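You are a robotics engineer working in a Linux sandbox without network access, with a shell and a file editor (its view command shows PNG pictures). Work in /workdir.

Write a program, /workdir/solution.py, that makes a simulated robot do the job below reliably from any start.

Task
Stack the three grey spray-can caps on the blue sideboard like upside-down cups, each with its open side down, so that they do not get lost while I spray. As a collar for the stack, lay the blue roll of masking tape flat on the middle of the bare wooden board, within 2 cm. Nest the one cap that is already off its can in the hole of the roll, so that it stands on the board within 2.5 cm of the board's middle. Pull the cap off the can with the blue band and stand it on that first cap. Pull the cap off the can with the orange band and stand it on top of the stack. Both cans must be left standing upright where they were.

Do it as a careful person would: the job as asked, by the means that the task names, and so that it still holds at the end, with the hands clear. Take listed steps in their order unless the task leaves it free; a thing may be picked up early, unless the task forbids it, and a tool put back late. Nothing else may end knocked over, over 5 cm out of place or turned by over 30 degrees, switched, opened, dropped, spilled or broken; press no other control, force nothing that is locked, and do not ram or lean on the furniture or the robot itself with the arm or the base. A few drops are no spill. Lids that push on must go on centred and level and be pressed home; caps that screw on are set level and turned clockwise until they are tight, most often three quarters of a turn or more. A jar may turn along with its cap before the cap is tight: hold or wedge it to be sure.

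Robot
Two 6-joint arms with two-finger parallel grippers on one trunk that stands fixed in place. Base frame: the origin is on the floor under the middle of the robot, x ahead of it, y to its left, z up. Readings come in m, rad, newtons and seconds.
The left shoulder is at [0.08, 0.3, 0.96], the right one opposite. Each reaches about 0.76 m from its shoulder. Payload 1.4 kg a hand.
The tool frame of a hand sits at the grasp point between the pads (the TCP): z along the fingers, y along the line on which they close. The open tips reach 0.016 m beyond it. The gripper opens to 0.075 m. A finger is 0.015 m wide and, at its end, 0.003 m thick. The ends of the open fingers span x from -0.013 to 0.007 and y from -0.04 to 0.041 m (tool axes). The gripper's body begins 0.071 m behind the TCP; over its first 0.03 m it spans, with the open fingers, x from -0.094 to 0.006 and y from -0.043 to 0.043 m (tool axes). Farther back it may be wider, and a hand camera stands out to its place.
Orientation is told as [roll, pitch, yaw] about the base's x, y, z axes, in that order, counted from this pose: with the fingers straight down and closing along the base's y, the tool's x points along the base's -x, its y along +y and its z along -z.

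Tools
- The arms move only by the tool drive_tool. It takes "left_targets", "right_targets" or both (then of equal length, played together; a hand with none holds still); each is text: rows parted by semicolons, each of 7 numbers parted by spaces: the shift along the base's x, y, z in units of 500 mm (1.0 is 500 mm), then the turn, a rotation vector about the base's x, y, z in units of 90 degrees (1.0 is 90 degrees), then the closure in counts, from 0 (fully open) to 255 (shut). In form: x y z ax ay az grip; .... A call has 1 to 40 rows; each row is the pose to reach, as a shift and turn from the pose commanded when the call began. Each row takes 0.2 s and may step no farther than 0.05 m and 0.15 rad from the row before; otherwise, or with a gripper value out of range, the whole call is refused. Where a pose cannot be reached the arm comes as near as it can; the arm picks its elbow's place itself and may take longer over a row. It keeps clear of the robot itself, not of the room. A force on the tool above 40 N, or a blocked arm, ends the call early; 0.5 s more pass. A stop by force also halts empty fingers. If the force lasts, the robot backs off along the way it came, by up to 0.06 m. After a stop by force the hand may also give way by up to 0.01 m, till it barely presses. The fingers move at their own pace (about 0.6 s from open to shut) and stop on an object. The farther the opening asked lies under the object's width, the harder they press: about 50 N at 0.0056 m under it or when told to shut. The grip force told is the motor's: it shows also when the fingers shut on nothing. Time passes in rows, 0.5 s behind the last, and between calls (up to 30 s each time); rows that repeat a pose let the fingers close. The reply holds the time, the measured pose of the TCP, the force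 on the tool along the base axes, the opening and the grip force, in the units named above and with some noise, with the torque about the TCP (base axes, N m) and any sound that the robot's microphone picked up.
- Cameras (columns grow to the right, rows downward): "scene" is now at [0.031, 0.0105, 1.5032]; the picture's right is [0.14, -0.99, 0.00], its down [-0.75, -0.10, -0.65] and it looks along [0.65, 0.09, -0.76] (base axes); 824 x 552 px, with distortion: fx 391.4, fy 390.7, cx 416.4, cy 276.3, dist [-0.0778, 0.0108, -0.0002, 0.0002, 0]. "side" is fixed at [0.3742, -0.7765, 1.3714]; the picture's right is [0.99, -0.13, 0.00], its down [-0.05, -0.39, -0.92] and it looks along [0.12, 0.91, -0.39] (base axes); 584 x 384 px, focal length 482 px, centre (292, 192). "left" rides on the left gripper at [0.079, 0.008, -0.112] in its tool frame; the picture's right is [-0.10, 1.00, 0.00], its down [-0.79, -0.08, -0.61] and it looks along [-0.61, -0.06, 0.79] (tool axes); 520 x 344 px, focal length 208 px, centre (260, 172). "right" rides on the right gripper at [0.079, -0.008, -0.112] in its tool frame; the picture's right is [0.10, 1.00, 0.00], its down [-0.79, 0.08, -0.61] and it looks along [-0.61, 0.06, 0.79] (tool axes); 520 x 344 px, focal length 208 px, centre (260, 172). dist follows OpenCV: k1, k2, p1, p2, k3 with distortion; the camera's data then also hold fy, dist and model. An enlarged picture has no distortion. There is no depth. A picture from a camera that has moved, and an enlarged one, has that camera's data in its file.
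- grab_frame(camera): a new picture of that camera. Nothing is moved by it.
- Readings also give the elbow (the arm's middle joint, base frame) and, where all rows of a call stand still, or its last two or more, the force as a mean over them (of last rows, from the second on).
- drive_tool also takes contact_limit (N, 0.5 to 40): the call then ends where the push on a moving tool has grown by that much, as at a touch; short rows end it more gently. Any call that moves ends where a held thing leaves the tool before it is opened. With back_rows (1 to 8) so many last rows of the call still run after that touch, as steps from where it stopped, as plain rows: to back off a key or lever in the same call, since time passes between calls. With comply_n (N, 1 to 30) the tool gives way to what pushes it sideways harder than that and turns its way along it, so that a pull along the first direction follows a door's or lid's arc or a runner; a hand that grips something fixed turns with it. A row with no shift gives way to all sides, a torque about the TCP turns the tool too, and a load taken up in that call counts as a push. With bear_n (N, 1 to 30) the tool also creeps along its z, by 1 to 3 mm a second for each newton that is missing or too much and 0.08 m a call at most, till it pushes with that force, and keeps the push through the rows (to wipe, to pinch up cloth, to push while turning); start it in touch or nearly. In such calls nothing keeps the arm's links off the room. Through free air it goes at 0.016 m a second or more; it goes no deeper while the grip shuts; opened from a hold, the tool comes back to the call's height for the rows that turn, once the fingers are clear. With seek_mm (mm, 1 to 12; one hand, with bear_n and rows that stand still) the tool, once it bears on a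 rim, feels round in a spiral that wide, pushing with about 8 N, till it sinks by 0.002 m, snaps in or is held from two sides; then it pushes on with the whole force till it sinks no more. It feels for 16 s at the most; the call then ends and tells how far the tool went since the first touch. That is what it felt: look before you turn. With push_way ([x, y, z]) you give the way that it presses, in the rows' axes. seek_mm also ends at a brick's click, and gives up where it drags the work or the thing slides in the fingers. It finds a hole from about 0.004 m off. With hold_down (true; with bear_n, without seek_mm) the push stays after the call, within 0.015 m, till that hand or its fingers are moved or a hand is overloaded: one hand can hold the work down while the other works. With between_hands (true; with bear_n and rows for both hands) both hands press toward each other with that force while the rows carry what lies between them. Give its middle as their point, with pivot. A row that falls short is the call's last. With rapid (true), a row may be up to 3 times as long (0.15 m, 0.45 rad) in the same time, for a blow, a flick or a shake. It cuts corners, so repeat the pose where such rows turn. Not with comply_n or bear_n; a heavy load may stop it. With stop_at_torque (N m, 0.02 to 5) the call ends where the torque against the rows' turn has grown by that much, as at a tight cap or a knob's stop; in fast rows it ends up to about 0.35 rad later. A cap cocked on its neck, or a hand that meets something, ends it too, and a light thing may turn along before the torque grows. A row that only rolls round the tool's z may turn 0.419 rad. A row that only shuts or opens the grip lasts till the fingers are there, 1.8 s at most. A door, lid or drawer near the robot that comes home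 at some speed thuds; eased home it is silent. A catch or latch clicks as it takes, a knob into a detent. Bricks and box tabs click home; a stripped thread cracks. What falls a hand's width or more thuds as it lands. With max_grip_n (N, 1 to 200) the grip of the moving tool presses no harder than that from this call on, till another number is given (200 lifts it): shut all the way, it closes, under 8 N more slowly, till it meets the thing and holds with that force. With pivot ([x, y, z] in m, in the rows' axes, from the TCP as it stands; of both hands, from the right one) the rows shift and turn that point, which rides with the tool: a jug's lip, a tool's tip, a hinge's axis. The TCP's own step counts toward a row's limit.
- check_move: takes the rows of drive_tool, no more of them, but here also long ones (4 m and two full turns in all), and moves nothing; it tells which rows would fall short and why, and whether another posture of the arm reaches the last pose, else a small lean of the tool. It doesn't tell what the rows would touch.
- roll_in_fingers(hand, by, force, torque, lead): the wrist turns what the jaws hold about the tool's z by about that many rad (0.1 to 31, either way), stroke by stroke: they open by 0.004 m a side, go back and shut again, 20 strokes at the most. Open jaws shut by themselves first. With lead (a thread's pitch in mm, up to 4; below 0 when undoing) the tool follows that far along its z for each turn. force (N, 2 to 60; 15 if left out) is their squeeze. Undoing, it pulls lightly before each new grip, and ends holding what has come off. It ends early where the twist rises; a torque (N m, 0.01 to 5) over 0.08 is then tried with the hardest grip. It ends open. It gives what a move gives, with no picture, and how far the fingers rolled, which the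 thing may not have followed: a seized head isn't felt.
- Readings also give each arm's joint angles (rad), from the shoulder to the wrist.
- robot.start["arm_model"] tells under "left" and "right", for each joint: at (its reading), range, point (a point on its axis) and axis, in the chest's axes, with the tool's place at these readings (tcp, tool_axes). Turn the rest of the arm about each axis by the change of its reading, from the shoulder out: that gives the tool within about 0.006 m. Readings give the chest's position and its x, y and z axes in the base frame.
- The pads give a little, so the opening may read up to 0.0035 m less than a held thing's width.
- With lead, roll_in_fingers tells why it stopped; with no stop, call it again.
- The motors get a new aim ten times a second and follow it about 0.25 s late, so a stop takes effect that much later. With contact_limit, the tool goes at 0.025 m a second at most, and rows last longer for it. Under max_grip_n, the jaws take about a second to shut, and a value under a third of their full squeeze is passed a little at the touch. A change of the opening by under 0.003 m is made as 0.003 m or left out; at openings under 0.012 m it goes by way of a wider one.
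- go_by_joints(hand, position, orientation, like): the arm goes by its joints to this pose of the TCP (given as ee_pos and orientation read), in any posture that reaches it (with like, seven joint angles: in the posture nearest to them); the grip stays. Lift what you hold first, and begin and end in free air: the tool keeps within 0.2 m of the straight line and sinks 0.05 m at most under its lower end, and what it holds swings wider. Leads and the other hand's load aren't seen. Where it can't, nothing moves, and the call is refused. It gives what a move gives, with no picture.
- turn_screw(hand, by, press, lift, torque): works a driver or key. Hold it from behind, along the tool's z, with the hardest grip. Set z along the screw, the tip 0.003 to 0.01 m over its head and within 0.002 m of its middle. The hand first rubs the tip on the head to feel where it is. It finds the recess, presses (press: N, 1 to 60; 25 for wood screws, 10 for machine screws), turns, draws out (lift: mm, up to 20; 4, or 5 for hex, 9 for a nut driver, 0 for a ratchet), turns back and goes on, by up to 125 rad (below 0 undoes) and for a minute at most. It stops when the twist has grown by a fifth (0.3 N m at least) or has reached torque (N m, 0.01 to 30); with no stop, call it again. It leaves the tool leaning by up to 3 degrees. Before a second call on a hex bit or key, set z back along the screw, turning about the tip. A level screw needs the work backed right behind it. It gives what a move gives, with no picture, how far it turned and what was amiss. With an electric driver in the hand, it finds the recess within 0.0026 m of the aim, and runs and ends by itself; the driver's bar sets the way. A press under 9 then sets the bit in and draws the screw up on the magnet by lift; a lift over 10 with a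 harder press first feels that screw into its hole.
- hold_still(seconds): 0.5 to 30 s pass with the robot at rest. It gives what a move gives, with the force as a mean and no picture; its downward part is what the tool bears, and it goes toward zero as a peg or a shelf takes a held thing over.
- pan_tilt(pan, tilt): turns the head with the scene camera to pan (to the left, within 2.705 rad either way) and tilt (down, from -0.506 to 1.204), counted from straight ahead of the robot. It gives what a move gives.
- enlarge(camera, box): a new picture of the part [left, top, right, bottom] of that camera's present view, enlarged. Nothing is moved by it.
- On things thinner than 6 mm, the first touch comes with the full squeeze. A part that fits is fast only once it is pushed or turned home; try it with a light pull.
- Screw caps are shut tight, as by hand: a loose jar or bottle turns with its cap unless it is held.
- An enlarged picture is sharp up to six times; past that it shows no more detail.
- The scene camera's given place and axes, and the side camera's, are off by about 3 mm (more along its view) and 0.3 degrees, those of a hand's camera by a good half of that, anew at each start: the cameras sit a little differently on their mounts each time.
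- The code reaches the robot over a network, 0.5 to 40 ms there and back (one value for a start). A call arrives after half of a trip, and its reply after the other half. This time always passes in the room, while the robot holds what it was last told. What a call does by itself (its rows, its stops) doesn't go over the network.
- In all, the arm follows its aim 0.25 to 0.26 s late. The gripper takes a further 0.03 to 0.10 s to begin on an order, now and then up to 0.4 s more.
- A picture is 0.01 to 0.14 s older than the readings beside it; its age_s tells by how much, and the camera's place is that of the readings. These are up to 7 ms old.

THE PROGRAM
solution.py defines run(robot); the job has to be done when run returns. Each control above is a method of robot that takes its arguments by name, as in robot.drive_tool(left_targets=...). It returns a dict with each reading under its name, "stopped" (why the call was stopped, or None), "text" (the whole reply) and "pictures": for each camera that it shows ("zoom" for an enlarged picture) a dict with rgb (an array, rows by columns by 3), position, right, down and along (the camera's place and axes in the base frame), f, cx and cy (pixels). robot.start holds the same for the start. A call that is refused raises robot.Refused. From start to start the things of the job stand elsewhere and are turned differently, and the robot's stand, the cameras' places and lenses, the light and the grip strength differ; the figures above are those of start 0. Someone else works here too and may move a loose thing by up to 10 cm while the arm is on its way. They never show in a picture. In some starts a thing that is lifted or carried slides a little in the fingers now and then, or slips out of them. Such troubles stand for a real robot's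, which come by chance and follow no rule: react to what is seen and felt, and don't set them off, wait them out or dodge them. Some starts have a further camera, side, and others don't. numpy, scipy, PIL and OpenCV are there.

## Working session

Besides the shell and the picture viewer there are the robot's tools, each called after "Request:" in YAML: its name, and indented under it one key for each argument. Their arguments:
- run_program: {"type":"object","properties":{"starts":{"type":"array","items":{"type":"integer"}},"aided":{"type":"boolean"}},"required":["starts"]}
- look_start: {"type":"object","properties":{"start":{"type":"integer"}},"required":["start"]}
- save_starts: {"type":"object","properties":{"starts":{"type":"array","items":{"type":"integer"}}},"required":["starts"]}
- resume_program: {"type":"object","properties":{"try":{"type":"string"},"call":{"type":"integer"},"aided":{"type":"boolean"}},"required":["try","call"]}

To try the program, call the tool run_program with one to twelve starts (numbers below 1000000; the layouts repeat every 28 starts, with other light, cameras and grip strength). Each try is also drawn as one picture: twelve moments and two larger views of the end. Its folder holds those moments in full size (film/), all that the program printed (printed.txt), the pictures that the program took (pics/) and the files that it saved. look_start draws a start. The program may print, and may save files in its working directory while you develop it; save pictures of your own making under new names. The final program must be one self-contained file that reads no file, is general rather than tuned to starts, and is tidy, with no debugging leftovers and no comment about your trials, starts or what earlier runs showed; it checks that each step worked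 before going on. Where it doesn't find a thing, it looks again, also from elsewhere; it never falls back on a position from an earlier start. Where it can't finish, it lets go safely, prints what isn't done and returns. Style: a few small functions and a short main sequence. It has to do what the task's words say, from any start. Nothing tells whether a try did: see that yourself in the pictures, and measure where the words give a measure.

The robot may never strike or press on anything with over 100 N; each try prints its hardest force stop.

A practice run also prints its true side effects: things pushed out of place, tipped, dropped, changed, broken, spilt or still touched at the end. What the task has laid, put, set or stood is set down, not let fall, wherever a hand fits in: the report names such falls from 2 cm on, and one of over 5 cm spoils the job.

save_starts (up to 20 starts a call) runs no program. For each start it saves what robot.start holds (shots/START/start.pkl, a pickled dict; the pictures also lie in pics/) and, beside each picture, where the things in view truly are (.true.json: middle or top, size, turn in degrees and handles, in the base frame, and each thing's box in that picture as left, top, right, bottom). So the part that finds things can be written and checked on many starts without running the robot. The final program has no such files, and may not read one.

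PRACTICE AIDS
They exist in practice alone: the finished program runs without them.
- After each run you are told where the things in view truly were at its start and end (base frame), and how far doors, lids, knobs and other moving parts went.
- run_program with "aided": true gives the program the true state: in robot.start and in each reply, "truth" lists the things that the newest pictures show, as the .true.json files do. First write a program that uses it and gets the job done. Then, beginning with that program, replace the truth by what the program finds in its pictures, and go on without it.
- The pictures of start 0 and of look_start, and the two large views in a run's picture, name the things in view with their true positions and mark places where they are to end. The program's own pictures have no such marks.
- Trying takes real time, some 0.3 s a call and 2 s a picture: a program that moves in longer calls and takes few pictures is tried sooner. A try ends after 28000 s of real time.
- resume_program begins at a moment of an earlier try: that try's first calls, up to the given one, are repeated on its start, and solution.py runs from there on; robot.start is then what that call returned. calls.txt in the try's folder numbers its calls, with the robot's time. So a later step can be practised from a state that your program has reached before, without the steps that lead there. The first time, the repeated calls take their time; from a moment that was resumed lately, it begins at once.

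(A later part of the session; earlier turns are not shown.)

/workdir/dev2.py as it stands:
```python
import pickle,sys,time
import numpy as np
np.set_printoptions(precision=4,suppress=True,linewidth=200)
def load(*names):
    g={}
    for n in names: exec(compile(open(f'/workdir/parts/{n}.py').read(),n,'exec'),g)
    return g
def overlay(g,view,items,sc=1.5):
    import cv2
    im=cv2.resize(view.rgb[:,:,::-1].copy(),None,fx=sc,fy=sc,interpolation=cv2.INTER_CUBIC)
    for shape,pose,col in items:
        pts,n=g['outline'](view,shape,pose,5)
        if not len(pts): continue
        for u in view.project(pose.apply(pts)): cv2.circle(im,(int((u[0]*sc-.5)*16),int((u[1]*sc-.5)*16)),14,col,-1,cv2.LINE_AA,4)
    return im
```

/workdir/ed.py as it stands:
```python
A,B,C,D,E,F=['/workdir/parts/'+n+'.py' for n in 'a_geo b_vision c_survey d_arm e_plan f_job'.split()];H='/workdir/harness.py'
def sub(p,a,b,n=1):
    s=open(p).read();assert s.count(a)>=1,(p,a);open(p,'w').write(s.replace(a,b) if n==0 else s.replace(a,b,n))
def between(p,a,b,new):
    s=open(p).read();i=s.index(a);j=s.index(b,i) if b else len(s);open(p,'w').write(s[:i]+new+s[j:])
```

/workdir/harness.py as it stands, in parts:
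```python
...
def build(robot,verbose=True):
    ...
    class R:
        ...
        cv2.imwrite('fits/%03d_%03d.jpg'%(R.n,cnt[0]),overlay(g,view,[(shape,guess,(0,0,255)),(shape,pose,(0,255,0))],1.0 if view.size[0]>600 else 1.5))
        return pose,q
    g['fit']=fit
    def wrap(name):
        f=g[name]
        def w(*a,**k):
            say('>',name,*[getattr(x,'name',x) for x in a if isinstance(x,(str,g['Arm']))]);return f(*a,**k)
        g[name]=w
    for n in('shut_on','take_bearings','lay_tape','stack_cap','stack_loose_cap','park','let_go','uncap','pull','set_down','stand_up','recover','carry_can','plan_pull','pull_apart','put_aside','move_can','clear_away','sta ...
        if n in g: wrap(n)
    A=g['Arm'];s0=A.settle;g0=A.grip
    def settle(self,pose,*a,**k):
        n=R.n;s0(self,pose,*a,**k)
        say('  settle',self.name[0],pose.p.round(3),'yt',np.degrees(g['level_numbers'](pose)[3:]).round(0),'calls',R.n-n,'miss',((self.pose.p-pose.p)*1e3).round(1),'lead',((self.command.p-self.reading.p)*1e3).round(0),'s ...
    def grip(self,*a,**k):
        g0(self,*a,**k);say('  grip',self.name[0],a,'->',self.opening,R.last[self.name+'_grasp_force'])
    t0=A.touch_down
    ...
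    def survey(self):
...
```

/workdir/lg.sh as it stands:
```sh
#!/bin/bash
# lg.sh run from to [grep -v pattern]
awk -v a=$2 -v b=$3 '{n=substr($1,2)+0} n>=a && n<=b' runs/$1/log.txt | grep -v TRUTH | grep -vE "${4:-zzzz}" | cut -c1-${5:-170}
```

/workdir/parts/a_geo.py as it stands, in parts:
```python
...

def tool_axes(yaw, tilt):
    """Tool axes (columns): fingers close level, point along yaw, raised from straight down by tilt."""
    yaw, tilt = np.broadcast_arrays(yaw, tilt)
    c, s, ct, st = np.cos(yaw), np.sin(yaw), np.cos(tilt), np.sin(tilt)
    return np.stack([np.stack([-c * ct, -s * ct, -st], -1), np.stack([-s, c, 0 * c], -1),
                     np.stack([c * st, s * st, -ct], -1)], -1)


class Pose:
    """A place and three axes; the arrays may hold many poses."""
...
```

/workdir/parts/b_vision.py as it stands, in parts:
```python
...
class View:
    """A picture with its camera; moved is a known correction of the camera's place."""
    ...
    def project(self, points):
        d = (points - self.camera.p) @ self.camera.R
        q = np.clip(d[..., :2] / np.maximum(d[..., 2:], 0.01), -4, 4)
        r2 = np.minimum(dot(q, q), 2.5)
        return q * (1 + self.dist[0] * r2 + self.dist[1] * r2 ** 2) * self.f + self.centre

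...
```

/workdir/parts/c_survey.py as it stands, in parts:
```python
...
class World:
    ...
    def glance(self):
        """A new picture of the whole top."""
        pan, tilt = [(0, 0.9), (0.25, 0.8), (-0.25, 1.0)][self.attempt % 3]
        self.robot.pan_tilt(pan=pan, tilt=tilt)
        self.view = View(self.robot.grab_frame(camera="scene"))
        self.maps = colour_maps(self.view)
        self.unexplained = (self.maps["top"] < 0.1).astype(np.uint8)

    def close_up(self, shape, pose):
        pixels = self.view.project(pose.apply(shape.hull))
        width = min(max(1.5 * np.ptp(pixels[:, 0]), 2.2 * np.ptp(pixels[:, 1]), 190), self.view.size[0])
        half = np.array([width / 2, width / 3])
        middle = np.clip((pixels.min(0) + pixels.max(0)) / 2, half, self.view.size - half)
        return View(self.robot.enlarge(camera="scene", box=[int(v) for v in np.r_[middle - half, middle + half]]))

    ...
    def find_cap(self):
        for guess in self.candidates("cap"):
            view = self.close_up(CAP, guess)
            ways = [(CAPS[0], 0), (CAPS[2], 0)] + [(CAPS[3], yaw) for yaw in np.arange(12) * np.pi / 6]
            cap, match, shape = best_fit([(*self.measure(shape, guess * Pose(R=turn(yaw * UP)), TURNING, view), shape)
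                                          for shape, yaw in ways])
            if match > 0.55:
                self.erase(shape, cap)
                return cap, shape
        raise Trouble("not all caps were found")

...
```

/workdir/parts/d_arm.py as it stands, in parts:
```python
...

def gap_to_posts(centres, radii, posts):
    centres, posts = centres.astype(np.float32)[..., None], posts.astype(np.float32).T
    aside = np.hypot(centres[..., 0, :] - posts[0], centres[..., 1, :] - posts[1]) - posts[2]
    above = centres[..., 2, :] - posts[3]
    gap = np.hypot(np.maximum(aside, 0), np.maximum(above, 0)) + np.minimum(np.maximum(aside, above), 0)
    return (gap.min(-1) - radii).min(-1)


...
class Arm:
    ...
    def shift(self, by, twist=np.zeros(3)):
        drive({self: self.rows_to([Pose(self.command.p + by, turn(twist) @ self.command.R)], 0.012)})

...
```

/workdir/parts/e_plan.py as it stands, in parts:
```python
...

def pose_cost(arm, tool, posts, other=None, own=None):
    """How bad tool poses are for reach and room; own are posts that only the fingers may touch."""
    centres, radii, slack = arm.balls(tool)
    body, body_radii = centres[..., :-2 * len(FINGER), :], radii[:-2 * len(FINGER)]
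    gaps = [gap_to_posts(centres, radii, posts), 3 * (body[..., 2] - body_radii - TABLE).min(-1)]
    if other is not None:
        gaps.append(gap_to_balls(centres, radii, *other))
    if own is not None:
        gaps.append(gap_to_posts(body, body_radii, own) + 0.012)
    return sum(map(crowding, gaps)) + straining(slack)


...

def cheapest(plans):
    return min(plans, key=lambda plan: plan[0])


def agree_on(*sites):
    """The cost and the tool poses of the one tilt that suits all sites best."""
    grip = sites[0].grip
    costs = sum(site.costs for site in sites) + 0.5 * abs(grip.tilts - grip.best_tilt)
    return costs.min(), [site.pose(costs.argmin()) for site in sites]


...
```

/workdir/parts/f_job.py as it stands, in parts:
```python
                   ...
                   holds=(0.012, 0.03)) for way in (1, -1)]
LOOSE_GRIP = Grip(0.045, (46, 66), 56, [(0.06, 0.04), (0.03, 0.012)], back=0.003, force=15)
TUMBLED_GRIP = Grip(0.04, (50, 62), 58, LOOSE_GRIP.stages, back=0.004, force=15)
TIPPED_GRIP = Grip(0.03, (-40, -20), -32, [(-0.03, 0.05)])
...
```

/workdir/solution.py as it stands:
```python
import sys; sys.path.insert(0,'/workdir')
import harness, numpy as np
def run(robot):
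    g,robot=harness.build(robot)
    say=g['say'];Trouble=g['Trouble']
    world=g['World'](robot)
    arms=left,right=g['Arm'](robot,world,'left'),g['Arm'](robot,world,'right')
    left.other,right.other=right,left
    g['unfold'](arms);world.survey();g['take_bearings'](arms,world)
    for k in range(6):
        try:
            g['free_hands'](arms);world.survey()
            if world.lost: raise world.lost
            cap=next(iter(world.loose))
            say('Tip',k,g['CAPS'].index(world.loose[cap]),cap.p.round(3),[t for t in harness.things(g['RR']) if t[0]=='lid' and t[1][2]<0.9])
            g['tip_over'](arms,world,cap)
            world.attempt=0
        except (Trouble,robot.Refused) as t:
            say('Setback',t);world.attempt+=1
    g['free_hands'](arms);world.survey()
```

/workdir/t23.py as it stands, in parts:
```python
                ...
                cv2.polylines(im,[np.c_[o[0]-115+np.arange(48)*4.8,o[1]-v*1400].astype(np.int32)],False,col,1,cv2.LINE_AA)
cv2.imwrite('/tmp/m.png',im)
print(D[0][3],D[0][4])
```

View /workdir/runs/058_start0/film.png

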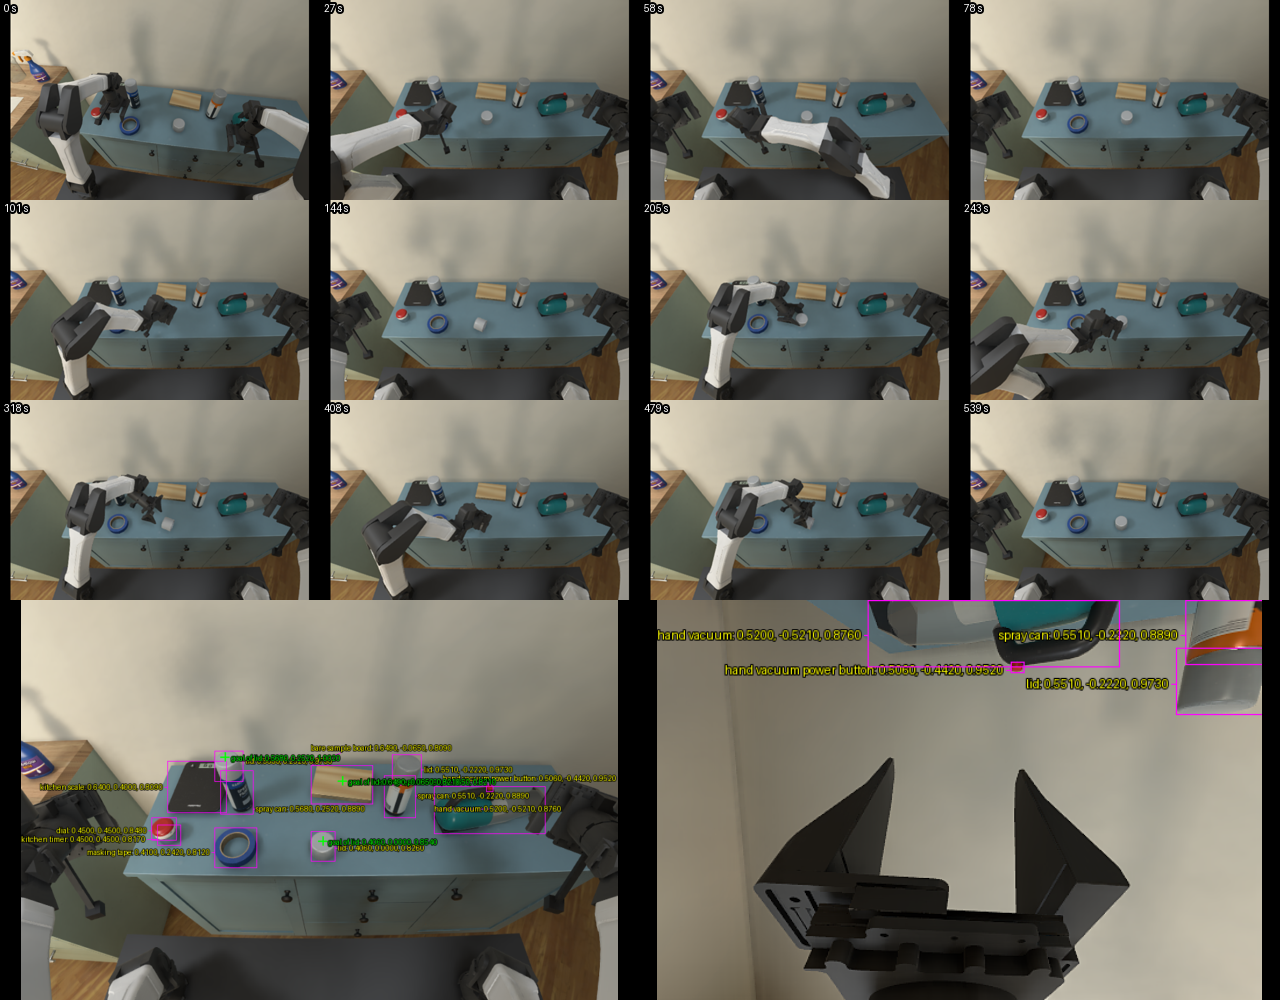

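```bash
cd /workdir && ./lg.sh 058_start0 44 152 "    d |scene" | cut -c1-190; ./lg.sh 058_start1 45 240 "    d |TAPE|BOARD|CAN_BODY|CAP_TOP|TIP3 scene" | cut -c1-170 | head -120
```

```text
#45 78s SURVEY board [ 0.6498 -0.0648] tape [0.4107 0.2397 0.8   ] stack [] loose [(array([ 0.4414, -0.0301,  0.8   ]), 0, 1)] {'orange': (array([ 0.5511, -0.2198]), True
#45 78s Tip 0 0 [ 0.441 -0.03   0.8  ] [('lid', [0.44, -0.03, 0.826], 0)]
#45 78s > tip_over
#45 78s > shut_on left
#45 78s   route l [0.393 0.012 0.88 ] [-41.  58.] n 25 cost 0.0 0.0 0.0 cpu 1.4
#47 91s   fit CAP hand [ 0.445  -0.0322  0.7994] d [ 3.6 -2.1 -0.6] tilt 0.4 q 0.93
#47 91s   corr l [ 1. -1. -4.] [-0.1  0.4  0.1]
#51 94s   settle l [ 0.416 -0.008  0.852] yt [-41.  58.] calls 4 miss [ 0.  -0.9  0.5] lead [-2.  2. -6.] slack 82
#52 94s   fit CAP hand [ 0.4421 -0.028   0.8021] d [0.7 2.1 2.1] tilt 1.5 q 0.91
#55 97s   settle l [ 0.416 -0.008  0.852] yt [-41.  58.] calls 3 miss [-1.2  0.3  0. ] lead [ 3. -2.  7.] slack 85
#56 97s   fit CAP hand [ 0.4405 -0.0305  0.8005] d [-0.9 -0.4  0.5] tilt 0.3 q 0.91
#58 98s   settle l [ 0.438 -0.027  0.84 ] yt [-41.  58.] calls 2 miss [ 0.1 -0.  -0.8] lead [-0. -0. -3.] slack 98
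#59 98s   fit CAP hand [ 0.4423 -0.0296  0.801 ] d [0.9 0.5 1. ] tilt 0.8 q 0.87
#60 100s     T ('lid', [0.439, -0.032, 0.826], 0)
#60 100s   grip l (0.0, 15) -> 0.062 8.9
#61 100s   fit held hand [ 0.4399 -0.0319  0.8001] d [-1.6 -1.8  0.1] tilt 0.5 q 0.92
#62 101s     T ('lid', [0.437, -0.03, 0.849], 1)
#63 102s     T ('lid', [0.439, -0.032, 0.861], 1)
#64 102s   fit held hand [ 0.4396 -0.0308  0.8357] d [ 0.2  0.2 -0.2] tilt 0.3 q 0.92
#64 102s > put_aside left
#64 102s   route l [0.415 0.011 0.871] [ 66. -33.] n 31 cost 0.1 0.1 0.1 cpu 1.6
#65 117s     T ('lid', [0.281, 0.043, 0.868], 60, 146.0)
#66 120s     T ('lid', [0.401, 0.0, 0.857], 89, 156.0)
#67 120s   fit TIP1 hand [0.4052 0.0015 0.8329] d [-2.   1.  -1.9] tilt 0.5 q 0.77
#68 121s     T ('lid', [0.407, -0.002, 0.856], 89, 157.0)
#69 122s     T ('lid', [0.409, -0.002, 0.855], 89, 157.0)
#70 122s     T ('lid', [0.406, -0.001, 0.853], 89, 157.0)
#71 123s     T ('lid', [0.403, 0.001, 0.845], 89, 157.0)
#72 124s     T ('lid', [0.406, -0.001, 0.842], 89, 157.0)
#73 124s     T ('lid', [0.407, -0.001, 0.84], 89, 157.0)
#74 125s     T ('lid', [0.408, -0.001, 0.839], 89, 157.0)
#75 126s     T ('lid', [0.407, -0.001, 0.834], 89, 157.0)
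#76 127s     T ('lid', [0.407, -0.001, 0.833], 89, 157.0)
#77 127s     T ('lid', [0.407, -0.001, 0.833], 89, 156.0)
#78 128s     T ('lid', [0.407, 0.0, 0.833], 90, 156.0)
#80 130s     T ('lid', [0.406, 0.0, 0.833], 90, 156.0)
#83 132s   down l calls 16 miss [-1.5 -0.4  4.6] lead [ -4.   4. -20.] F [-1.9, 1.5, 5.8]
#83 132s > let_go left
#84 133s     T ('lid', [0.406, 0.0, 0.832], 90, 156.0)
#84 133s   grip l (0.075,) -> 0.0749 0.1
#85 136s     T ('lid', [0.393, 0.006, 0.832], 90, 155.0)
#85 136s > park left
#85 136s   route l [0.3  0.42 1.08] [27. 60.] n 33 cost 2.1 2.1 0.0 cpu 1.3
#86 144s > park right
#94 145s SURVEY board [ 0.6498 -0.0648] tape [0.4107 0.2397 0.8   ] stack [] loose [(array([0.3949, 0.0058, 0.8   ]), 3, -115)] {'orange': (array([ 0.5511, -0.2198]), Tru
#94 145s Tip 1 3 [0.395 0.006 0.8  ] [('lid', [0.393, 0.006, 0.832], 90, 155.0)]
#94 145s > tip_over
#94 145s > shut_on left
#94 145s   route l [0.422 0.064 0.88 ] [-115.   50.] n 33 cost 0.0 0.7 0.7 cpu 1.6
#96 161s   fit TIP3 hand [0.3929 0.0033 0.8085] d [-1.9 -2.5  8.5] tilt 2.5 q 0.87
#96 161s   corr l [4. 0. 4.] [-0.2  2.4  0.3]
#104 167s   settle l [0.409 0.037 0.852] yt [-115.   50.] calls 8 miss [-1.   0.3  0.7] lead [ 1. -0.  3.] slack 47
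#105 167s   fit TIP3 hand [0.3964 0.0061 0.8017] d [1.5 0.2 1.7] tilt 1.8 q 0.95
#110 171s   settle l [0.409 0.037 0.852] yt [-115.   50.] calls 5 miss [-1.1  0.6 -0.4] lead [1. 1. 3.] slack 47
#111 171s   fit TIP3 hand [0.3957 0.007  0.7992] d [ 0.8  1.2 -0.8] tilt 1.7 q 0.93
#112 172s   settle l [0.397 0.009 0.84 ] yt [-115.   50.] calls 1 miss [0.8 0.5 0.5] lead [-0. -0.  3.] slack 61
#113 172s   fit TIP3 hand [0.395  0.0057 0.7999] d [ 0.1 -0.1 -0.1] tilt 2.6 q 0.93
#114 174s     T ('lid', [0.392, 0.007, 0.832], 90, 155.0)
#114 174s   grip l (0.0, 15) -> 0.0612 13.6
#115 174s   fit TIP3 hand [0.3906 0.0024 0.7991] d [-4.3 -3.4 -0.9] tilt 3.1 q 0.81
#116 175s     T ('lid', [0.391, 0.007, 0.865], 90, 155.0)
#117 175s   fit TIP3 hand [0.3944 0.0087 0.83  ] d [ 5.1  6.2 -1.5] tilt 6.4 q 0.94
#117 175s > put_aside left
#117 175s   route l [0.418 0.005 0.872] [ 66. -32.] n 42 cost 0.0 0.1 0.1 cpu 1.9
#118 194s     T ('lid', [0.332, 0.034, 0.862], 56, -104.0)
#119 202s     T ('lid', [0.411, -0.003, 0.864], 12)
#120 202s   fit held hand [ 0.4112 -0.0025  0.8441] d [-0.2 -0.7  0.3] tilt 3.0 q 0.88
#121 203s     T ('lid', [0.411, 0.0, 0.86], 12)
#122 203s     T ('lid', [0.41, 0.0, 0.857], 12)
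#123 204s     T ('lid', [0.41, 0.0, 0.851], 12)
#125 206s     T ('lid', [0.41, 0.001, 0.846], 12)
#126 206s     T ('lid', [0.41, 0.001, 0.842], 12)
#127 207s     T ('lid', [0.412, 0.0, 0.841], 12)
#128 208s     T ('lid', [0.409, 0.001, 0.836], 12)
#129 208s     T ('lid', [0.409, 0.0, 0.834], 12)
#130 209s     T ('lid', [0.41, 0.0, 0.832], 11)
#131 210s     T ('lid', [0.41, 0.0, 0.831], 11)
#133 211s     T ('lid', [0.411, 0.001, 0.83], 8)
#134 212s     T ('lid', [0.411, 0.002, 0.83], 7)
#135 213s     T ('lid', [0.412, 0.003, 0.828], 5)
#136 214s     T ('lid', [0.412, 0.003, 0.828], 4)
#137 214s     T ('lid', [0.413, 0.003, 0.827], 3)
#138 215s     T ('lid', [0.411, -0.002, 0.827], 2)
#139 216s     T ('lid', [0.412, -0.002, 0.826], 1)
#141 218s     T ('lid', [0.411, -0.002, 0.826], 1)
#141 218s   down l calls 21 miss [-0.5 -4.4 -0.8] lead [ -7.   5. -30.] F [0.3, 1.4, 7.6]
#141 218s > let_go left
#142 218s     T ('lid', [0.411, -0.002, 0.826], 0)
#142 218s   grip l (0.075,) -> 0.0749 0.0
#143 221s     T ('lid', [0.409, -0.001, 0.826], 0)
#143 221s > park left
#143 221s   route l [0.3  0.42 1.08] [27. 60.] n 31 cost 0.6 0.6 0.0 cpu 1.3
#144 229s > park right
#152 230s SURVEY board [ 0.6498 -0.0648] tape [0.4107 0.2397 0.8   ] stack [] loose [(array([ 0.4107, -0.0012,  0.8   ]), 0, 4)] {'orange': (array([ 0.5511, -0.2198]), Tr
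#152 230s Tip 2 0 [ 0.411 -0.001  0.8  ] [('lid', [0.409, -0.001, 0.826], 0)]
#152 230s > tip_over
#152 230s > shut_on left
#152 230s   route l [0.362 0.041 0.88 ] [-41.  58.] n 26 cost 0.0 0.0 0.0 cpu 1.3
#45 76s   fit CAP scene [ 0.4634 -0.1387  0.7991] d [-1.6 -3.7 -0.9] tilt 0.0 q 0.99
#45 76s   fit TIP2 scene [ 0.4606 -0.1378  0.7999] d [-4.4 -2.8 -0.1] tilt 0.0 q 0.73
#45 76s SURVEY board [ 0.6507 -0.1157] tape [0.4812 0.0127 0.8   ] stack [] loose [(array([ 0.4628, -0.1385,  0.8   ]), 0, 2)] {'orange': (array([ 0.4342, -0.2379]), True
#45 76s Tip 0 0 [ 0.463 -0.139  0.8  ] [('lid', [0.46, -0.139, 0.826], 0)]
#45 76s > tip_over
#45 76s > shut_on left
#45 76s   route l [ 0.42  -0.091  0.88 ] [-47.  60.] n 29 cost 0.0 0.0 0.0 cpu 1.0
#47 89s   fit CAP hand [ 0.4652 -0.1426  0.8029] d [ 2.4 -4.1  2.9] tilt 0.3 q 0.92
#47 89s   corr l [ 5.  1. -3.] [-0.1  0.   0.3]
#55 96s   settle l [ 0.44  -0.113  0.852] yt [-47.  60.] calls 8 miss [-0.6  0.7  0.6] lead [1. 0. 4.] slack 119
#56 96s   fit CAP hand [ 0.4636 -0.1377  0.8015] d [0.8 0.8 1.5] tilt 0.6 q 0.92
#58 97s   settle l [ 0.44  -0.113  0.852] yt [-47.  60.] calls 2 miss [-0.1  1.1 -0.6] lead [ 4. -2.  7.] slack 122
#59 97s   fit CAP hand [ 0.4641 -0.1375  0.8001] d [1.2 1.  0.1] tilt 0.1 q 0.90
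#62 100s   settle l [ 0.46  -0.136  0.84 ] yt [-47.  60.] calls 3 miss [ 0.4 -0.5  1.2] lead [ 1.  2. -8.] slack 116
#63 100s   fit CAP hand [ 0.463  -0.1386  0.8009] d [ 0.1 -0.1  0.9] tilt 0.2 q 0.87
#64 101s   grip l (0.0, 15) -> 0.0618 8.1
#65 101s   fit held hand [ 0.463  -0.1385  0.8001] d [ 0.1 -0.   0.1] tilt 0.3 q 0.86
#66 103s     T ('lid', [0.456, -0.134, 0.838], 2)
#67 104s     T ('lid', [0.462, -0.139, 0.86], 0)
#68 104s   fit held hand [ 0.4647 -0.138   0.8352] d [ 0.1  0.1 -0.3] tilt 0.4 q 0.91
#68 104s > put_aside left
#68 104s   route l [0.436 0.171 0.874] [ 76. -25.] n 34 cost 0.3 0.3 0.1 cpu 1.2
#69 115s     T ('lid', [0.334, 0.102, 0.87], 56, 168.0)
#70 118s     T ('lid', [0.428, 0.161, 0.868], 84, 173.0)
#71 118s   fit TIP1 hand [0.4306 0.1602 0.8368] d [-2.3  0.2 -0.3] tilt 0.1 q 0.78
#72 119s     T ('lid', [0.432, 0.16, 0.865], 85, 172.0)
#73 119s     T ('lid', [0.432, 0.161, 0.863], 85, 172.0)
#74 120s     T ('lid', [0.432, 0.162, 0.859], 85, 172.0)
#75 121s     T ('lid', [0.432, 0.162, 0.857], 85, 172.0)
#76 122s     T ('lid', [0.431, 0.162, 0.854], 85, 172.0)
#77 122s     T ('lid', [0.432, 0.162, 0.851], 85, 172.0)
#78 123s     T ('lid', [0.432, 0.162, 0.848], 85, 172.0)
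#79 124s     T ('lid', [0.431, 0.162, 0.844], 85, 172.0)
#80 125s     T ('lid', [0.431, 0.162, 0.84], 85, 172.0)
#81 125s     T ('lid', [0.432, 0.162, 0.837], 85, 172.0)
#82 126s     T ('lid', [0.431, 0.162, 0.835], 85, 172.0)
#83 127s     T ('lid', [0.431, 0.162, 0.835], 85, 171.0)
#84 128s     T ('lid', [0.431, 0.162, 0.834], 86, 171.0)
#85 128s     T ('lid', [0.432, 0.164, 0.833], 90, 167.0)
#87 130s     T ('lid', [0.433, 0.164, 0.833], 90, 167.0)
#88 131s     T ('lid', [0.434, 0.161, 0.832], 90, 167.0)
#90 132s     T ('lid', [0.435, 0.161, 0.832], 90, 167.0)
#94 135s   down l calls 23 miss [  2.   -2.  -11.4] lead [-25.   9. -34.] F [3.2, 2.1, 10.6]
#94 135s > let_go left
#95 136s   grip l (0.075,) -> 0.0746 0.1
#96 140s     T ('lid', [0.433, 0.161, 0.832], 90, 169.0)
#96 140s > park left
#96 140s   route l [0.3  0.42 1.08] [27. 60.] n 30 cost 3.3 3.3 0.0 cpu 1.1
#97 147s > park right
#103 148s   fit CAP scene [ 0.4343 -0.238   0.9472] d [-2.9  1.2 -0.2] tilt 0.0 q 0.97
#104 148s   fit CAP scene [0.5986 0.0914 0.9474] d [-4. -1. -0.] tilt 0.0 q 0.97
#105 148s   fit CAP scene [0.445  0.1598 0.8003] d [-0.  -5.2  0.3] tilt 0.0 q 0.29
#105 148s   fit TIP2 scene [0.4422 0.1591 0.8   ] d [-2.8 -5.9 -0. ] tilt 0.0 q 0.22
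#106 148s   fit CAP scene [ 0.5805 -0.5397  0.7997] d [-9.5  5.3 -0.3] tilt 0.0 q 0.18
#106 148s   fit TIP2 scene [ 0.5781 -0.5362  0.7997] d [-11.9   8.8  -0.3] tilt 0.0 q 0.20
#107 148s   fit CAP scene [0.4841 0.1696 0.8   ] d [-0.9 -0.4  0. ] tilt 0.0 q 0.08
#107 148s   fit TIP2 scene [0.4947 0.1762 0.8003] d [9.7 6.2 0.3] tilt 0.0 q 0.10
#108 148s   fit CAP scene [ 0.28   -0.4485  0.7998] d [-20.    1.5  -0.2] tilt 0.0 q 0.17
#108 148s   fit TIP2 scene [ 0.2801 -0.4597  0.8   ] d [-19.9  -9.7  -0. ] tilt 0.0 q 0.13
#108 148s Setback not all caps were found
#108 148s > park left
#108 148s > park right
#114 169s   fit CAP scene [ 0.4341 -0.2372  0.9468] d [-2.4  1.  -0.6] tilt 0.0 q 0.98
#115 169s   fit CAP scene [0.5979 0.0921 0.9472] d [-3.8 -0.9 -0.2] tilt 0.0 q 0.99
#116 169s   fit CAP scene [0.4433 0.1604 0.8001] d [-1.7 -4.6  0.1] tilt 0.0 q 0.27
#116 169s   fit TIP2 scene [0.44   0.1597 0.8002] d [-5.  -5.3  0.2] tilt 0.0 q 0.23
#116 169s SURVEY board [ 0.6495 -0.1146] tape [0.4805 0.0135 0.8   ] stack [] loose [(array([0.4355, 0.1616, 0.8   ]), 3, 80)] {'orange': (array([ 0.4337, -0.2369]), True
#116 169s Tip 2 3 [0.435 0.162 0.8  ] [('lid', [0.433, 0.161, 0.832], 90, 169.0)]
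#116 169s > tip_over
#116 169s > shut_on right
#116 169s   route r [0.424 0.099 0.88 ] [80. 50.] n 33 cost 0.0 0.3 0.3 cpu 1.7
#118 186s   fit TIP3 hand [0.4337 0.1608 0.803 ] d [-1.8 -0.8  3. ] tilt 0.2 q 0.88
#118 186s   corr r [ 2. -1.  3.] [ 0.2  0.  -0.2]
#120 188s   settle r [0.429 0.128 0.852] yt [80. 50.] calls 2 miss [ 0.2  1.  -0.6] lead [ 2.  1. -1.] slack 95
#121 188s   fit TIP3 hand [0.436  0.1605 0.801 ] d [ 0.5 -1.1  1. ] tilt 0.7 q 1.00
#126 192s   settle r [0.435 0.158 0.84 ] yt [80. 50.] calls 5 miss [-1.1  0.2 -0.6] lead [-1.  2. -1.] slack 71
#127 192s   fit TIP3 hand [0.4351 0.1629 0.8004] d [-0.4  1.2  0.4] tilt 0.6 q 0.94
#128 194s     T ('lid', [0.434, 0.161, 0.832], 90, 170.0)
#128 194s   grip r (0.0, 15) -> 0.0605 12.3
#129 194s   fit TIP3 hand [0.4376 0.1648 0.7996] d [ 2.1  3.2 -0.4] tilt 2.4 q 0.80
#130 196s     T ('lid', [0.432, 0.16, 0.852], 91, 168.0)
#131 196s     T ('lid', [0.434, 0.163, 0.868], 90, 169.0)
#132 196s   fit TIP3 hand [0.4391 0.1615 0.8353] d [ 0.8 -3.6 -0.6] tilt 2.1 q 0.90
#132 196s > put_aside right
#132 196s   route r [ 0.48  -0.116  0.878] [-65. -23.] n 35 cost 0.0 4.1 4.0 cpu 1.4
#133 208s     T ('lid', [0.38, -0.036, 0.861], 139, 20.0)
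#134 211s     T ('lid', [0.479, -0.115, 0.866], 161, -31.0)
#135 211s   fit held hand [ 0.4784 -0.1203  0.8441] d [ 4.2 -0.7  0.3] tilt 4.2 q 0.91
#136 212s     T ('lid', [0.478, -0.114, 0.866], 162, -31.0)
#137 213s     T ('lid', [0.476, -0.114, 0.863], 162, -31.0)
#138 214s     T ('lid', [0.475, -0.114, 0.861], 162, -31.0)
#139 214s     T ('lid', [0.475, -0.114, 0.856], 162, -31.0)
#140 215s     T ('lid', [0.477, -0.114, 0.855], 162, -31.0)
#141 216s     T ('lid', [0.475, -0.114, 0.851], 162, -31.0)
#142 217s     T ('lid', [0.474, -0.115, 0.846], 162, -30.0)
#143 218s     T ('lid', [0.478, -0.115, 0.84], 162, -31.0)
#144 218s     T ('lid', [0.475, -0.116, 0.836], 162, -31.0)
#145 219s     T ('lid', [0.477, -0.115, 0.835], 162, -31.0)
#146 220s     T ('lid', [0.477, -0.115, 0.834], 162, -31.0)
#148 221s     T ('lid', [0.477, -0.116, 0.834], 163, -31.0)
#149 222s     T ('lid', [0.476, -0.116, 0.834], 163, -31.0)
#149 222s   down r calls 14 miss [-0.5  0.3  2. ] lead [-1. -0. -6.] F [-4.3, 0.1, 0.8]
#149 222s > let_go right
#150 223s     T ('lid', [0.48, -0.122, 0.826], 180, -38.0) ('spray ', [0.428, -0.24, 0.889], 0) ('lid', [0.428, -0.24, 0.973], 0)
#150 223s   grip r (0.075,) -> 0.075 0.1
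#151 226s     T ('spray ', [0.427, -0.241, 0.889], 0) ('lid', [0.427, -0.241, 0.973], 0)
#151 226s > park left
#151 226s > park right
#151 226s   route r [ 0.3  -0.42  1.08] [-27.  60.] n 39 cost 20.6 20.6 0.0 cpu 1.2
#158 236s   fit CAP scene [ 0.4299 -0.241   0.9472] d [-2.8  1.2 -0.2] tilt 0.0 q 0.98
#159 236s   fit CAP scene [0.5986 0.0915 0.9474] d [-4. -1.  0.] tilt 0.0 q 0.99
#160 236s   fit CAP scene [ 0.486  -0.1225  0.8003] d [ 1.  -2.5  0.3] tilt 0.0 q 0.92
#160 236s   fit TIP2 scene [ 0.4841 -0.122   0.7993] d [-0.9 -2.  -0.7] tilt 0.0 q 0.91
#160 236s SURVEY board [ 0.6507 -0.1156] tape [0.4813 0.0127 0.8   ] stack [] loose [(array([ 0.4862, -0.1225,  0.8   ]), 0, 2)] {'orange': (array([ 0.4297, -0.2409]), Tr
#160 236s Tip 3 0 [ 0.486 -0.123  0.8  ] [('lid', [0.48, -0.122, 0.826], 180, -38.0)]
#160 236s > tip_over
#160 236s > shut_on left
#160 236s   route l [ 0.437 -0.082  0.88 ] [-40.  58.] n 29 cost 0.0 0.0 0.0 cpu 1.1
#162 251s   fit CAP hand [ 0.4881 -0.1254  0.8023] d [ 1.9 -2.9  2.3] tilt 1.3 q 0.87
#162 251s   corr l [ 6.  2. -2.] [ 0.2 -1.2 -0.3]
```

```bash
cd /workdir && cat t27.py | head -30; cat t35.py; ls /tmp/*.pkl; tail -3 runs/051_start586/calls.txt; for s in 565 584 573 560 562 568 576 581 583 586; do echo $s $(tail -1 runs/051_start$s/calls.txt); done; du -sh runs; df -h /workdir | tail -1
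```

```text
"""stack level matches on logged surveys"""
from dev2 import *
globals().update(load('a_geo','b_vision','c_survey'))
import glob,re,json,cv2,os,ast
def V(f):
    d=json.load(open(f[:-3]+'json'));d['rgb']=cv2.imread(f)[:,:,::-1].copy();return View({'pictures':{'x':d}})
def picmap(run):
    calls=[int(l.split()[0]) for l in open(run+'/calls.txt') if l.split() and l.split()[-1] in('grab_frame','enlarge')]
    pics=sorted((f for f in glob.glob(run+'/pics/*.png') if not os.path.basename(f).startswith('000')),key=lambda f:int(os.path.basename(f).split('_')[0]))
    return dict(zip(calls,pics))
def cases(pats):
  for run in sorted(sum((glob.glob('runs/%s_*'%p) for p in pats),[])):
    if not os.path.exists(run+'/log.txt'): continue
    L=open(run+'/log.txt').read().split('\n');cnt={};n=None;P=picmap(run)
    for i,l in enumerate(L):
        if 'fit TAPE scene' in l: n=int(l.split()[0][1:])+1
        if 'SURVEY' in l and 'TRUTH' in L[i+1]:
            T=ast.literal_eval(L[i+1].split('TRUTH ')[1])
            tape=np.array([float(x) for x in re.search(r'tape \[([^\]]*)\]',l).group(1).split()])
            tt=[t for t in T if t[0]=='maskin']
            if not tt: continue
            lv=sum(t[0]=='lid' and norm(np.array(t[1][:2])-tt[0][1][:2])<.03 for t in T)
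            key=lv,tape[2]>.81;cnt[key]=cnt.get(key,0)+1
            f=P.get(n,'')
            if cnt[key]>1 or not os.path.exists(f): continue
            yield run,n,lv,tape,f
if __name__=='__main__':
  rows=[]
  for run,n,lv,tape,f in cases(sys.argv[1:]):
    w=World(None);w.tape=Pose(tape);v=V(f);r=[]
import json,cv2,numpy as np,sys,glob,pickle
from dev2 import *
from multiprocessing import Pool
cv2.setNumThreads(1)
g=load('a_geo','b_vision','c_survey','d_arm','e_plan','f_job');globals().update(g)
def pic(f):
    p=json.load(open(f[:-3]+'json'));p['rgb']=cv2.imread(f)[:,:,::-1].copy();return {'pictures':{'x':p}}
class Fake:
    def pan_tilt(s,**k):pass
    def grab_frame(s,**k):return s.scene
    def enlarge(s,camera,box):
        v=View(s.scene);c=(np.array(box[:2])+box[2:])/2
        def off(z):
            z=z['pictures']['x'];ax=np.array([z['right'],z['down'],z['along']]);h,w=z['rgb'].shape[:2]
            return norm(v.project(z['position']+np.array([(w/2-z['cx'])/z['f'],(h/2-z['cy'])/z['f'],1])@ax)-c)
        return min(s.zooms,key=off)
def job(d):
    z=sorted(glob.glob(d+'/pics/*.png'),key=lambda f:int(f.split('/')[-1].split('_')[0]));r=Fake();w=World(r);out=[]
    for i,f in enumerate(z):
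        if 'scene' not in f or '/000_' in f: continue
        r.scene=pic(f);r.zooms=[]
        for h in z[i+1:]:
            if 'zoom' not in h:break
            r.zooms.append(pic(h))
        try:w.survey()
        except Trouble:continue
        if w.lost: continue
        for kind,c in [('loose',c) for c in w.loose]+[('top%d'%len(w.stack),c) for c in w.stack[-1:]]:
            v=w.close_up(CAP,c)
            px=v.project(c.apply(CAP.hull));a,b=px.min(0).astype(int)-8,px.max(0).astype(int)+8
            L=lambda pts:v.read(v.lab,v.project(c.apply(pts)))[:,0]
            out.append(dict(run=d[5:],pic=f.split('/')[-1][:3],kind=kind,crop=v.rgb[max(a[1],0):b[1],max(a[0],0):b[0]].copy(),
                top=L(np.vstack([ring(r_,CAP_H,24) for r_ in(0.008,0.016,0.023)])),side=L(front(CAP_R,[0.03,0.035,0.04])),
                line=L(np.array([[x,0,CAP_H] for x in np.linspace(-.03,.03,21)]))))
    return out
if __name__=='__main__':
    with Pool(2,maxtasksperchild=1) as p: R=sum(p.map(job,sorted(sum([glob.glob('runs/%s_*'%r) for r in sys.argv[1:]],[])),1),[])
    pickle.dump(R,open('/tmp/capfeat.pkl','wb'));print(len(R))
/tmp/capfeat.pkl
/tmp/t27.pkl
443 534.5 s enlarge
444 535.2 s enlarge
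445 535.8 s enlarge
565 564 687.2 s enlarge
584 435 519.2 s enlarge
573 424 519.1 s enlarge
560 421 515.1 s enlarge
562 447 519.2 s enlarge
568 443 545.1 s enlarge
576 426 527.5 s enlarge
581 453 517.9 s enlarge
583 426 512.9 s enlarge
586 445 535.8 s enlarge
8.9G	runs
/dev/vda        252G   11G   71G  14% /
```

```bash
cd /workdir && python3 - <<'E'
from ed import *
sub(C,"for yaw in np.arange(12) * np.pi / 6]","for yaw in np.arange(24) * np.pi / 12]")
E
cat > stub_toss.py <<'E'
"""dev only: drops a cap in many ways and keeps pictures of how it lies"""
import sys; sys.path.insert(0,'/workdir')
import harness, numpy as np, pickle, time
def run(robot):
    g,robot=harness.build(robot);g['LOG'][0]=0
    say=g['say'];Trouble=g['Trouble'];Pose=g['Pose'];UP=g['UP'];CAPS=g['CAPS'];R=g['RR']
    rng=np.random.default_rng(int(time.time()))
    world=g['World'](robot)
    arms=left,right=g['Arm'](robot,world,'left'),g['Arm'](robot,world,'right')
    left.other,right.other=right,left
    g['unfold'](arms);world.survey();g['take_bearings'](arms,world)
    data=[]
    def loose_truth():
        t=R.truth;t=t['things'] if isinstance(t,dict) else t
        return [x for x in t if x['name']=='lid' and x['centre'][2]<0.87 and np.hypot(*(x['centre'][:2]-world.tape.p[:2]))>0.03]
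    def toss(arm):
        posts=world.posts()
        for _ in range(200):
            p=np.array([rng.uniform(.44,.56),rng.uniform(-.2,.2),0.8])
            if g['gap_to_posts'](p[None]+0.02*UP,0.04,posts)<0.02: continue
            high=rng.random()<0.3
            tilt=np.radians(rng.uniform(35,75) if high else rng.uniform(-35,5));yaw=g['heading'](arm,p)+rng.uniform(-2,2)
            tool=Pose(p+UP*(rng.uniform(.14,.24) if high else 0.062),g['tool_axes'](yaw,tilt))
            if g['pose_cost'](arm,tool,posts)<0.3: break
        g['travel'](arm,tool,0.025);arm.held=arm.way=None;arm.grip(0.075);robot.hold_still(seconds=1.5);arm.shift(0.06*UP)
        say('Tossed',high,tool.p.round(3),np.degrees([yaw,tilt]).round())
        world.loose[Pose(p)]=CAPS[3]
    def record():
        for a in range(3):
            world.attempt=a;world.glance();scene=R.last
            for x in loose_truth():
                world.close_up(g['CAP'],Pose([*x['centre'][:2],0.8]))
                data.append(dict(scene={'pictures':scene['pictures']},zoom={'pictures':R.last['pictures']},truth=x,all=scene['truth'],attempt=a))
        world.attempt=0;pickle.dump(data,open('toss.pkl','wb'))
        say('Now',[(x['centre'],x['tilt'],x['yaw']) for x in loose_truth()])
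    for k in range(10):
        try:
            g['free_hands'](arms)
            if k: record()
            world.survey();T=loose_truth()
            if not T:
                if len(world.stack)<2: break
                cap=world.stack[-1];q=0;how=[(0,{})]
                posts=world.posts(without=world.stack+[world.tape]);grip=g['LOOSE_GRIP']
            else:
                x=T[0];found=[(c,s) for c,s in world.loose.items()]
                say('Tells',[(c.p.round(3),CAPS.index(s),round(float(np.degrees(np.arctan2(c.R[1,0],c.R[0,0]))))) for c,s in found])
                cap=Pose([*x['centre'][:2],0.8]);world.loose={cap:CAPS[3]};posts=world.posts(without=[cap]);grip=g['TUMBLED_GRIP']
                how=[(0 if x['tilt']<45 else 2,{})] if abs(x['tilt']-90)>45 else [(3,dict(facing=np.radians(x['yaw']+s),leeway=0)) for s in(90,-90)]
            cost,(pick,),arm,q=g['cheapest']((*g['agree_on'](g['Site'](a,grip,cap.p,posts,**h)),a,q) for a in arms for q,h in how)
            say('Take',arm.name,q,round(float(cost),1))
            if cost>6:
                if len(world.stack)<2: break
                cap=world.stack[-1];posts=world.posts(without=world.stack+[world.tape]);grip=g['LOOSE_GRIP'];q=0
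                cost,(pick,),arm=g['cheapest']((*g['agree_on'](g['Site'](a,grip,cap.p,posts)),a) for a in arms)
            cap.R=g['turn'](g['level_numbers'](pick)[3]*UP)
            g['take'](arm,CAPS[q],cap,grip,pick);toss(arm)
        except (Trouble,robot.Refused) as t:
            say('Setback',t)
    g['free_hands'](arms);record()
E
cp stub_toss.py solution.py
```

```text
(no output)
```

Request:
resume_program:
  try: "051_start586"
  call: 445
  aided: true

```text
start 586: the program ran to its end; ended at 1234 s after 496 calls; force stops 0; side effects: spray paint/cap was dropped, not set down; spray paint/cap was dropped, not set down; picture: runs/059_start586/film.png
truly, at the start (base frame, m): masking tape middle [0.45, -0.02, 0.812], turned 143.0 degrees; bare sample board middle [0.655, -0.143, 0.809], turned -54.0 degrees; lid middle [0.46, -0.172, 0.826], turned 90.0 degrees; spray can middle [0.423, 0.132, 0.889], turned 28.0 degrees; lid middle [0.423, 0.132, 0.973], turned 28.0 degrees; spray can middle [0.437, -0.309, 0.889], turned -158.0 degrees; lid middle [0.437, -0.309, 0.973], turned -158.0 degrees; dial middle [0.47, 0.308, 0.848], turned to 0.0 degrees (shut 0.0, open 355.0); kitchen timer middle [0.47, 0.308, 0.817], turned 90.0 degrees; kitchen scale middle [0.66, 0.258, 0.809], turned 90.0 degrees; hand vacuum power button middle [0.556, -0.492, 0.952], slid to -0.0 (shut 0.0, open 0.002); top sideboard drawer middle [0.524, -0.2, 0.63], slid to 0.0 (shut 0.0, open 0.308); hand vacuum middle [0.57, -0.571, 0.876], turned 100.0 degrees; kitchen scale tare button middle [0.746, 0.313, 0.819], slid to -0.0 (shut 0.0, open 0.002)
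truly, at the end (base frame, m): masking tape middle [0.658, -0.143, 0.83], turned 105.0 degrees; bare sample board middle [0.655, -0.143, 0.809], turned -54.0 degrees; lid middle [0.657, -0.141, 0.844], turned 87.0 degrees; spray can middle [0.424, 0.127, 0.889], turned 26.0 degrees; lid middle [0.617, -0.358, 0.833], turned -67.0 degrees; spray can middle [0.438, -0.304, 0.889], turned -157.0 degrees; lid middle [0.709, 0.031, 0.833], turned -72.0 degrees; hand vacuum power button middle [0.556, -0.492, 0.952], slid to -0.0 (shut 0.0, open 0.002); dial middle [0.47, 0.308, 0.848], turned to 0.0 degrees (shut 0.0, open 355.0); kitchen timer middle [0.47, 0.308, 0.817], turned 90.0 degrees; hand vacuum middle [0.57, -0.571, 0.876], turned 100.0 degrees
truly, parts that move: dial turns from 0 (shut) to 355 (open) degrees: 0 at the start, 0 to 0 on the way, 0 at the end; hand vacuum power button slides from 0 (shut) to 2 (open) mm: -0 at the start, -0 to -0 on the way, -0 at the end; top sideboard drawer slides from 0 (shut) to 308 (open) mm: 0 at the start, 0 to 0 on the way, 0 at the end; kitchen scale tare button slides from 0 (shut) to 2 (open) mm: -0 at the start, -0 to -0 on the way, -0 at the end; middle sideboard drawer slides from 0 (shut) to 308 (open) mm: 0 at the start, 0 to 0 on the way, 0 at the end
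#36 Take right 0 0.0
#71 Tossed False [ 0.49  -0.086  0.862] [-75. -29.]
#81 Now [([0.498, -0.131, 0.826], 180, 130.0)]
#89 Tells [(array([ 0.497, -0.13 ,  0.8  ]), 2, 2)]
#89 Take right 2 0.0
#107 SOUND heard: thud
#109 Tossed True [ 0.474 -0.09   1.029] [82. 63.]
#119 Now [([0.464, -0.069, 0.839], 147, -169.0)]
#127 Tells [(array([ 0.476, -0.05 ,  0.8  ]), 2, 4)]
#127 Take left 2 0.0
#142 SOUND heard: thud
#144 Tossed True [ 0.455 -0.123  1.038] [-77.  66.]
#154 Now [([0.481, -0.18, 0.833], 90, 6.0)]
#162 Tells [(array([ 0.481, -0.181,  0.8  ]), 3, 96)]
#162 Take left 3 0.0
#198 SOUND heard: thud
#200 Tossed True [ 0.512 -0.009  0.961] [ 3. 64.]
#210 Now [([0.709, 0.031, 0.833], 90, -72.0)]
#219 Tells [(array([0.706, 0.03 , 0.8  ]), 3, -162)]
#219 Take right 3 30.8
#255 Tossed False [ 0.478 -0.166  0.862] [120. -22.]
#268 Now [([0.494, -0.192, 0.833], 90, 32.0), ([0.709, 0.031, 0.833], 90, -72.0)]
#277 Tells [(array([ 0.494, -0.192,  0.8  ]), 3, -58), (array([0.706, 0.03 , 0.8  ]), 3, -162)]
#277 Take left 3 0.0
#305 SOUND heard: thud
#307 Tossed True [ 0.465 -0.09   0.964] [-92.  61.]
#320 Now [([0.452, -0.226, 0.832], 170, 77.0), ([0.709, 0.031, 0.833], 90, -72.0)]
#330 Tells [(array([ 0.456, -0.231,  0.8  ]), 0, 7), (array([0.706, 0.03 , 0.8  ]), 3, -162)]
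#330 Take left 2 0.2
#367 SOUND heard: thud
#369 Tossed True [ 0.444 -0.102  1.007] [-102.   69.]
#382 Now [([0.526, -0.177, 0.832], 90, 92.0), ([0.709, 0.031, 0.833], 90, -72.0)]
#392 Tells [(array([ 0.525, -0.178,  0.8  ]), 3, 2), (array([0.706, 0.03 , 0.8  ]), 3, -162)]
#392 Take right 3 0.1
#417 SOUND heard: thud
#419 Tossed True [ 0.451 -0.165  1.028] [78. 46.]
#432 Now [([0.438, -0.225, 0.826], 179, 130.0), ([0.709, 0.031, 0.833], 90, -72.0)]
#442 Tells [(array([ 0.44 , -0.229,  0.8  ]), 0, -3), (array([0.706, 0.03 , 0.8  ]), 3, -162)]
#442 Take left 2 0.0
#459 SOUND heard: thud
#461 Tossed True [ 0.46  -0.119  1.04 ] [-12.  61.]
#474 Now [([0.617, -0.358, 0.833], 90, -67.0), ([0.709, 0.031, 0.833], 90, -72.0)]
#484 Tells [(array([ 0.616, -0.358,  0.8  ]), 3, 24), (array([0.706, 0.03 , 0.8  ]), 3, -162)]
#484 Take right 3 38.2
#496 Now [([0.617, -0.358, 0.833], 90, -67.0), ([0.709, 0.031, 0.833], 90, -72.0)]
```

```bash
cd /workdir && cat > tossview.py <<'E'
import pickle,glob,sys,numpy as np,cv2
from dev2 import *
globals().update(load('a_geo','b_vision','c_survey'))
ims=[]
for f in sorted(sum([glob.glob('runs/%s*/toss.pkl'%p) for p in sys.argv[1:]],[])):
    last=None;seen=[]
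    for i,d in enumerate(pickle.load(open(f,'rb'))):
        if d['attempt'] or d['truth']['centre'] in seen: continue
        seen.append(d['truth']['centre'])
        v=View(d['zoom']);c=v.project(np.array(d['truth']['centre'])[None])[0].astype(int)
        im=cv2.copyMakeBorder(v.rgb[:,:,::-1],130,130,130,130,0)[c[1]:c[1]+260,c[0]:c[0]+260].copy()
        cv2.putText(im,'%s:%d t%d y%d'%(f[5:8],i,d['truth']['tilt'],d['truth']['yaw']),(3,16),0,0.55,(0,255,255),1);ims.append(im)
while len(ims)%6: ims.append(0*ims[0])
cv2.imwrite('/tmp/m.png',np.vstack([np.hstack(ims[i:i+6]) for i in range(0,len(ims),6)]))
E
python3 tossview.py 059
```

```text
(no output)
```

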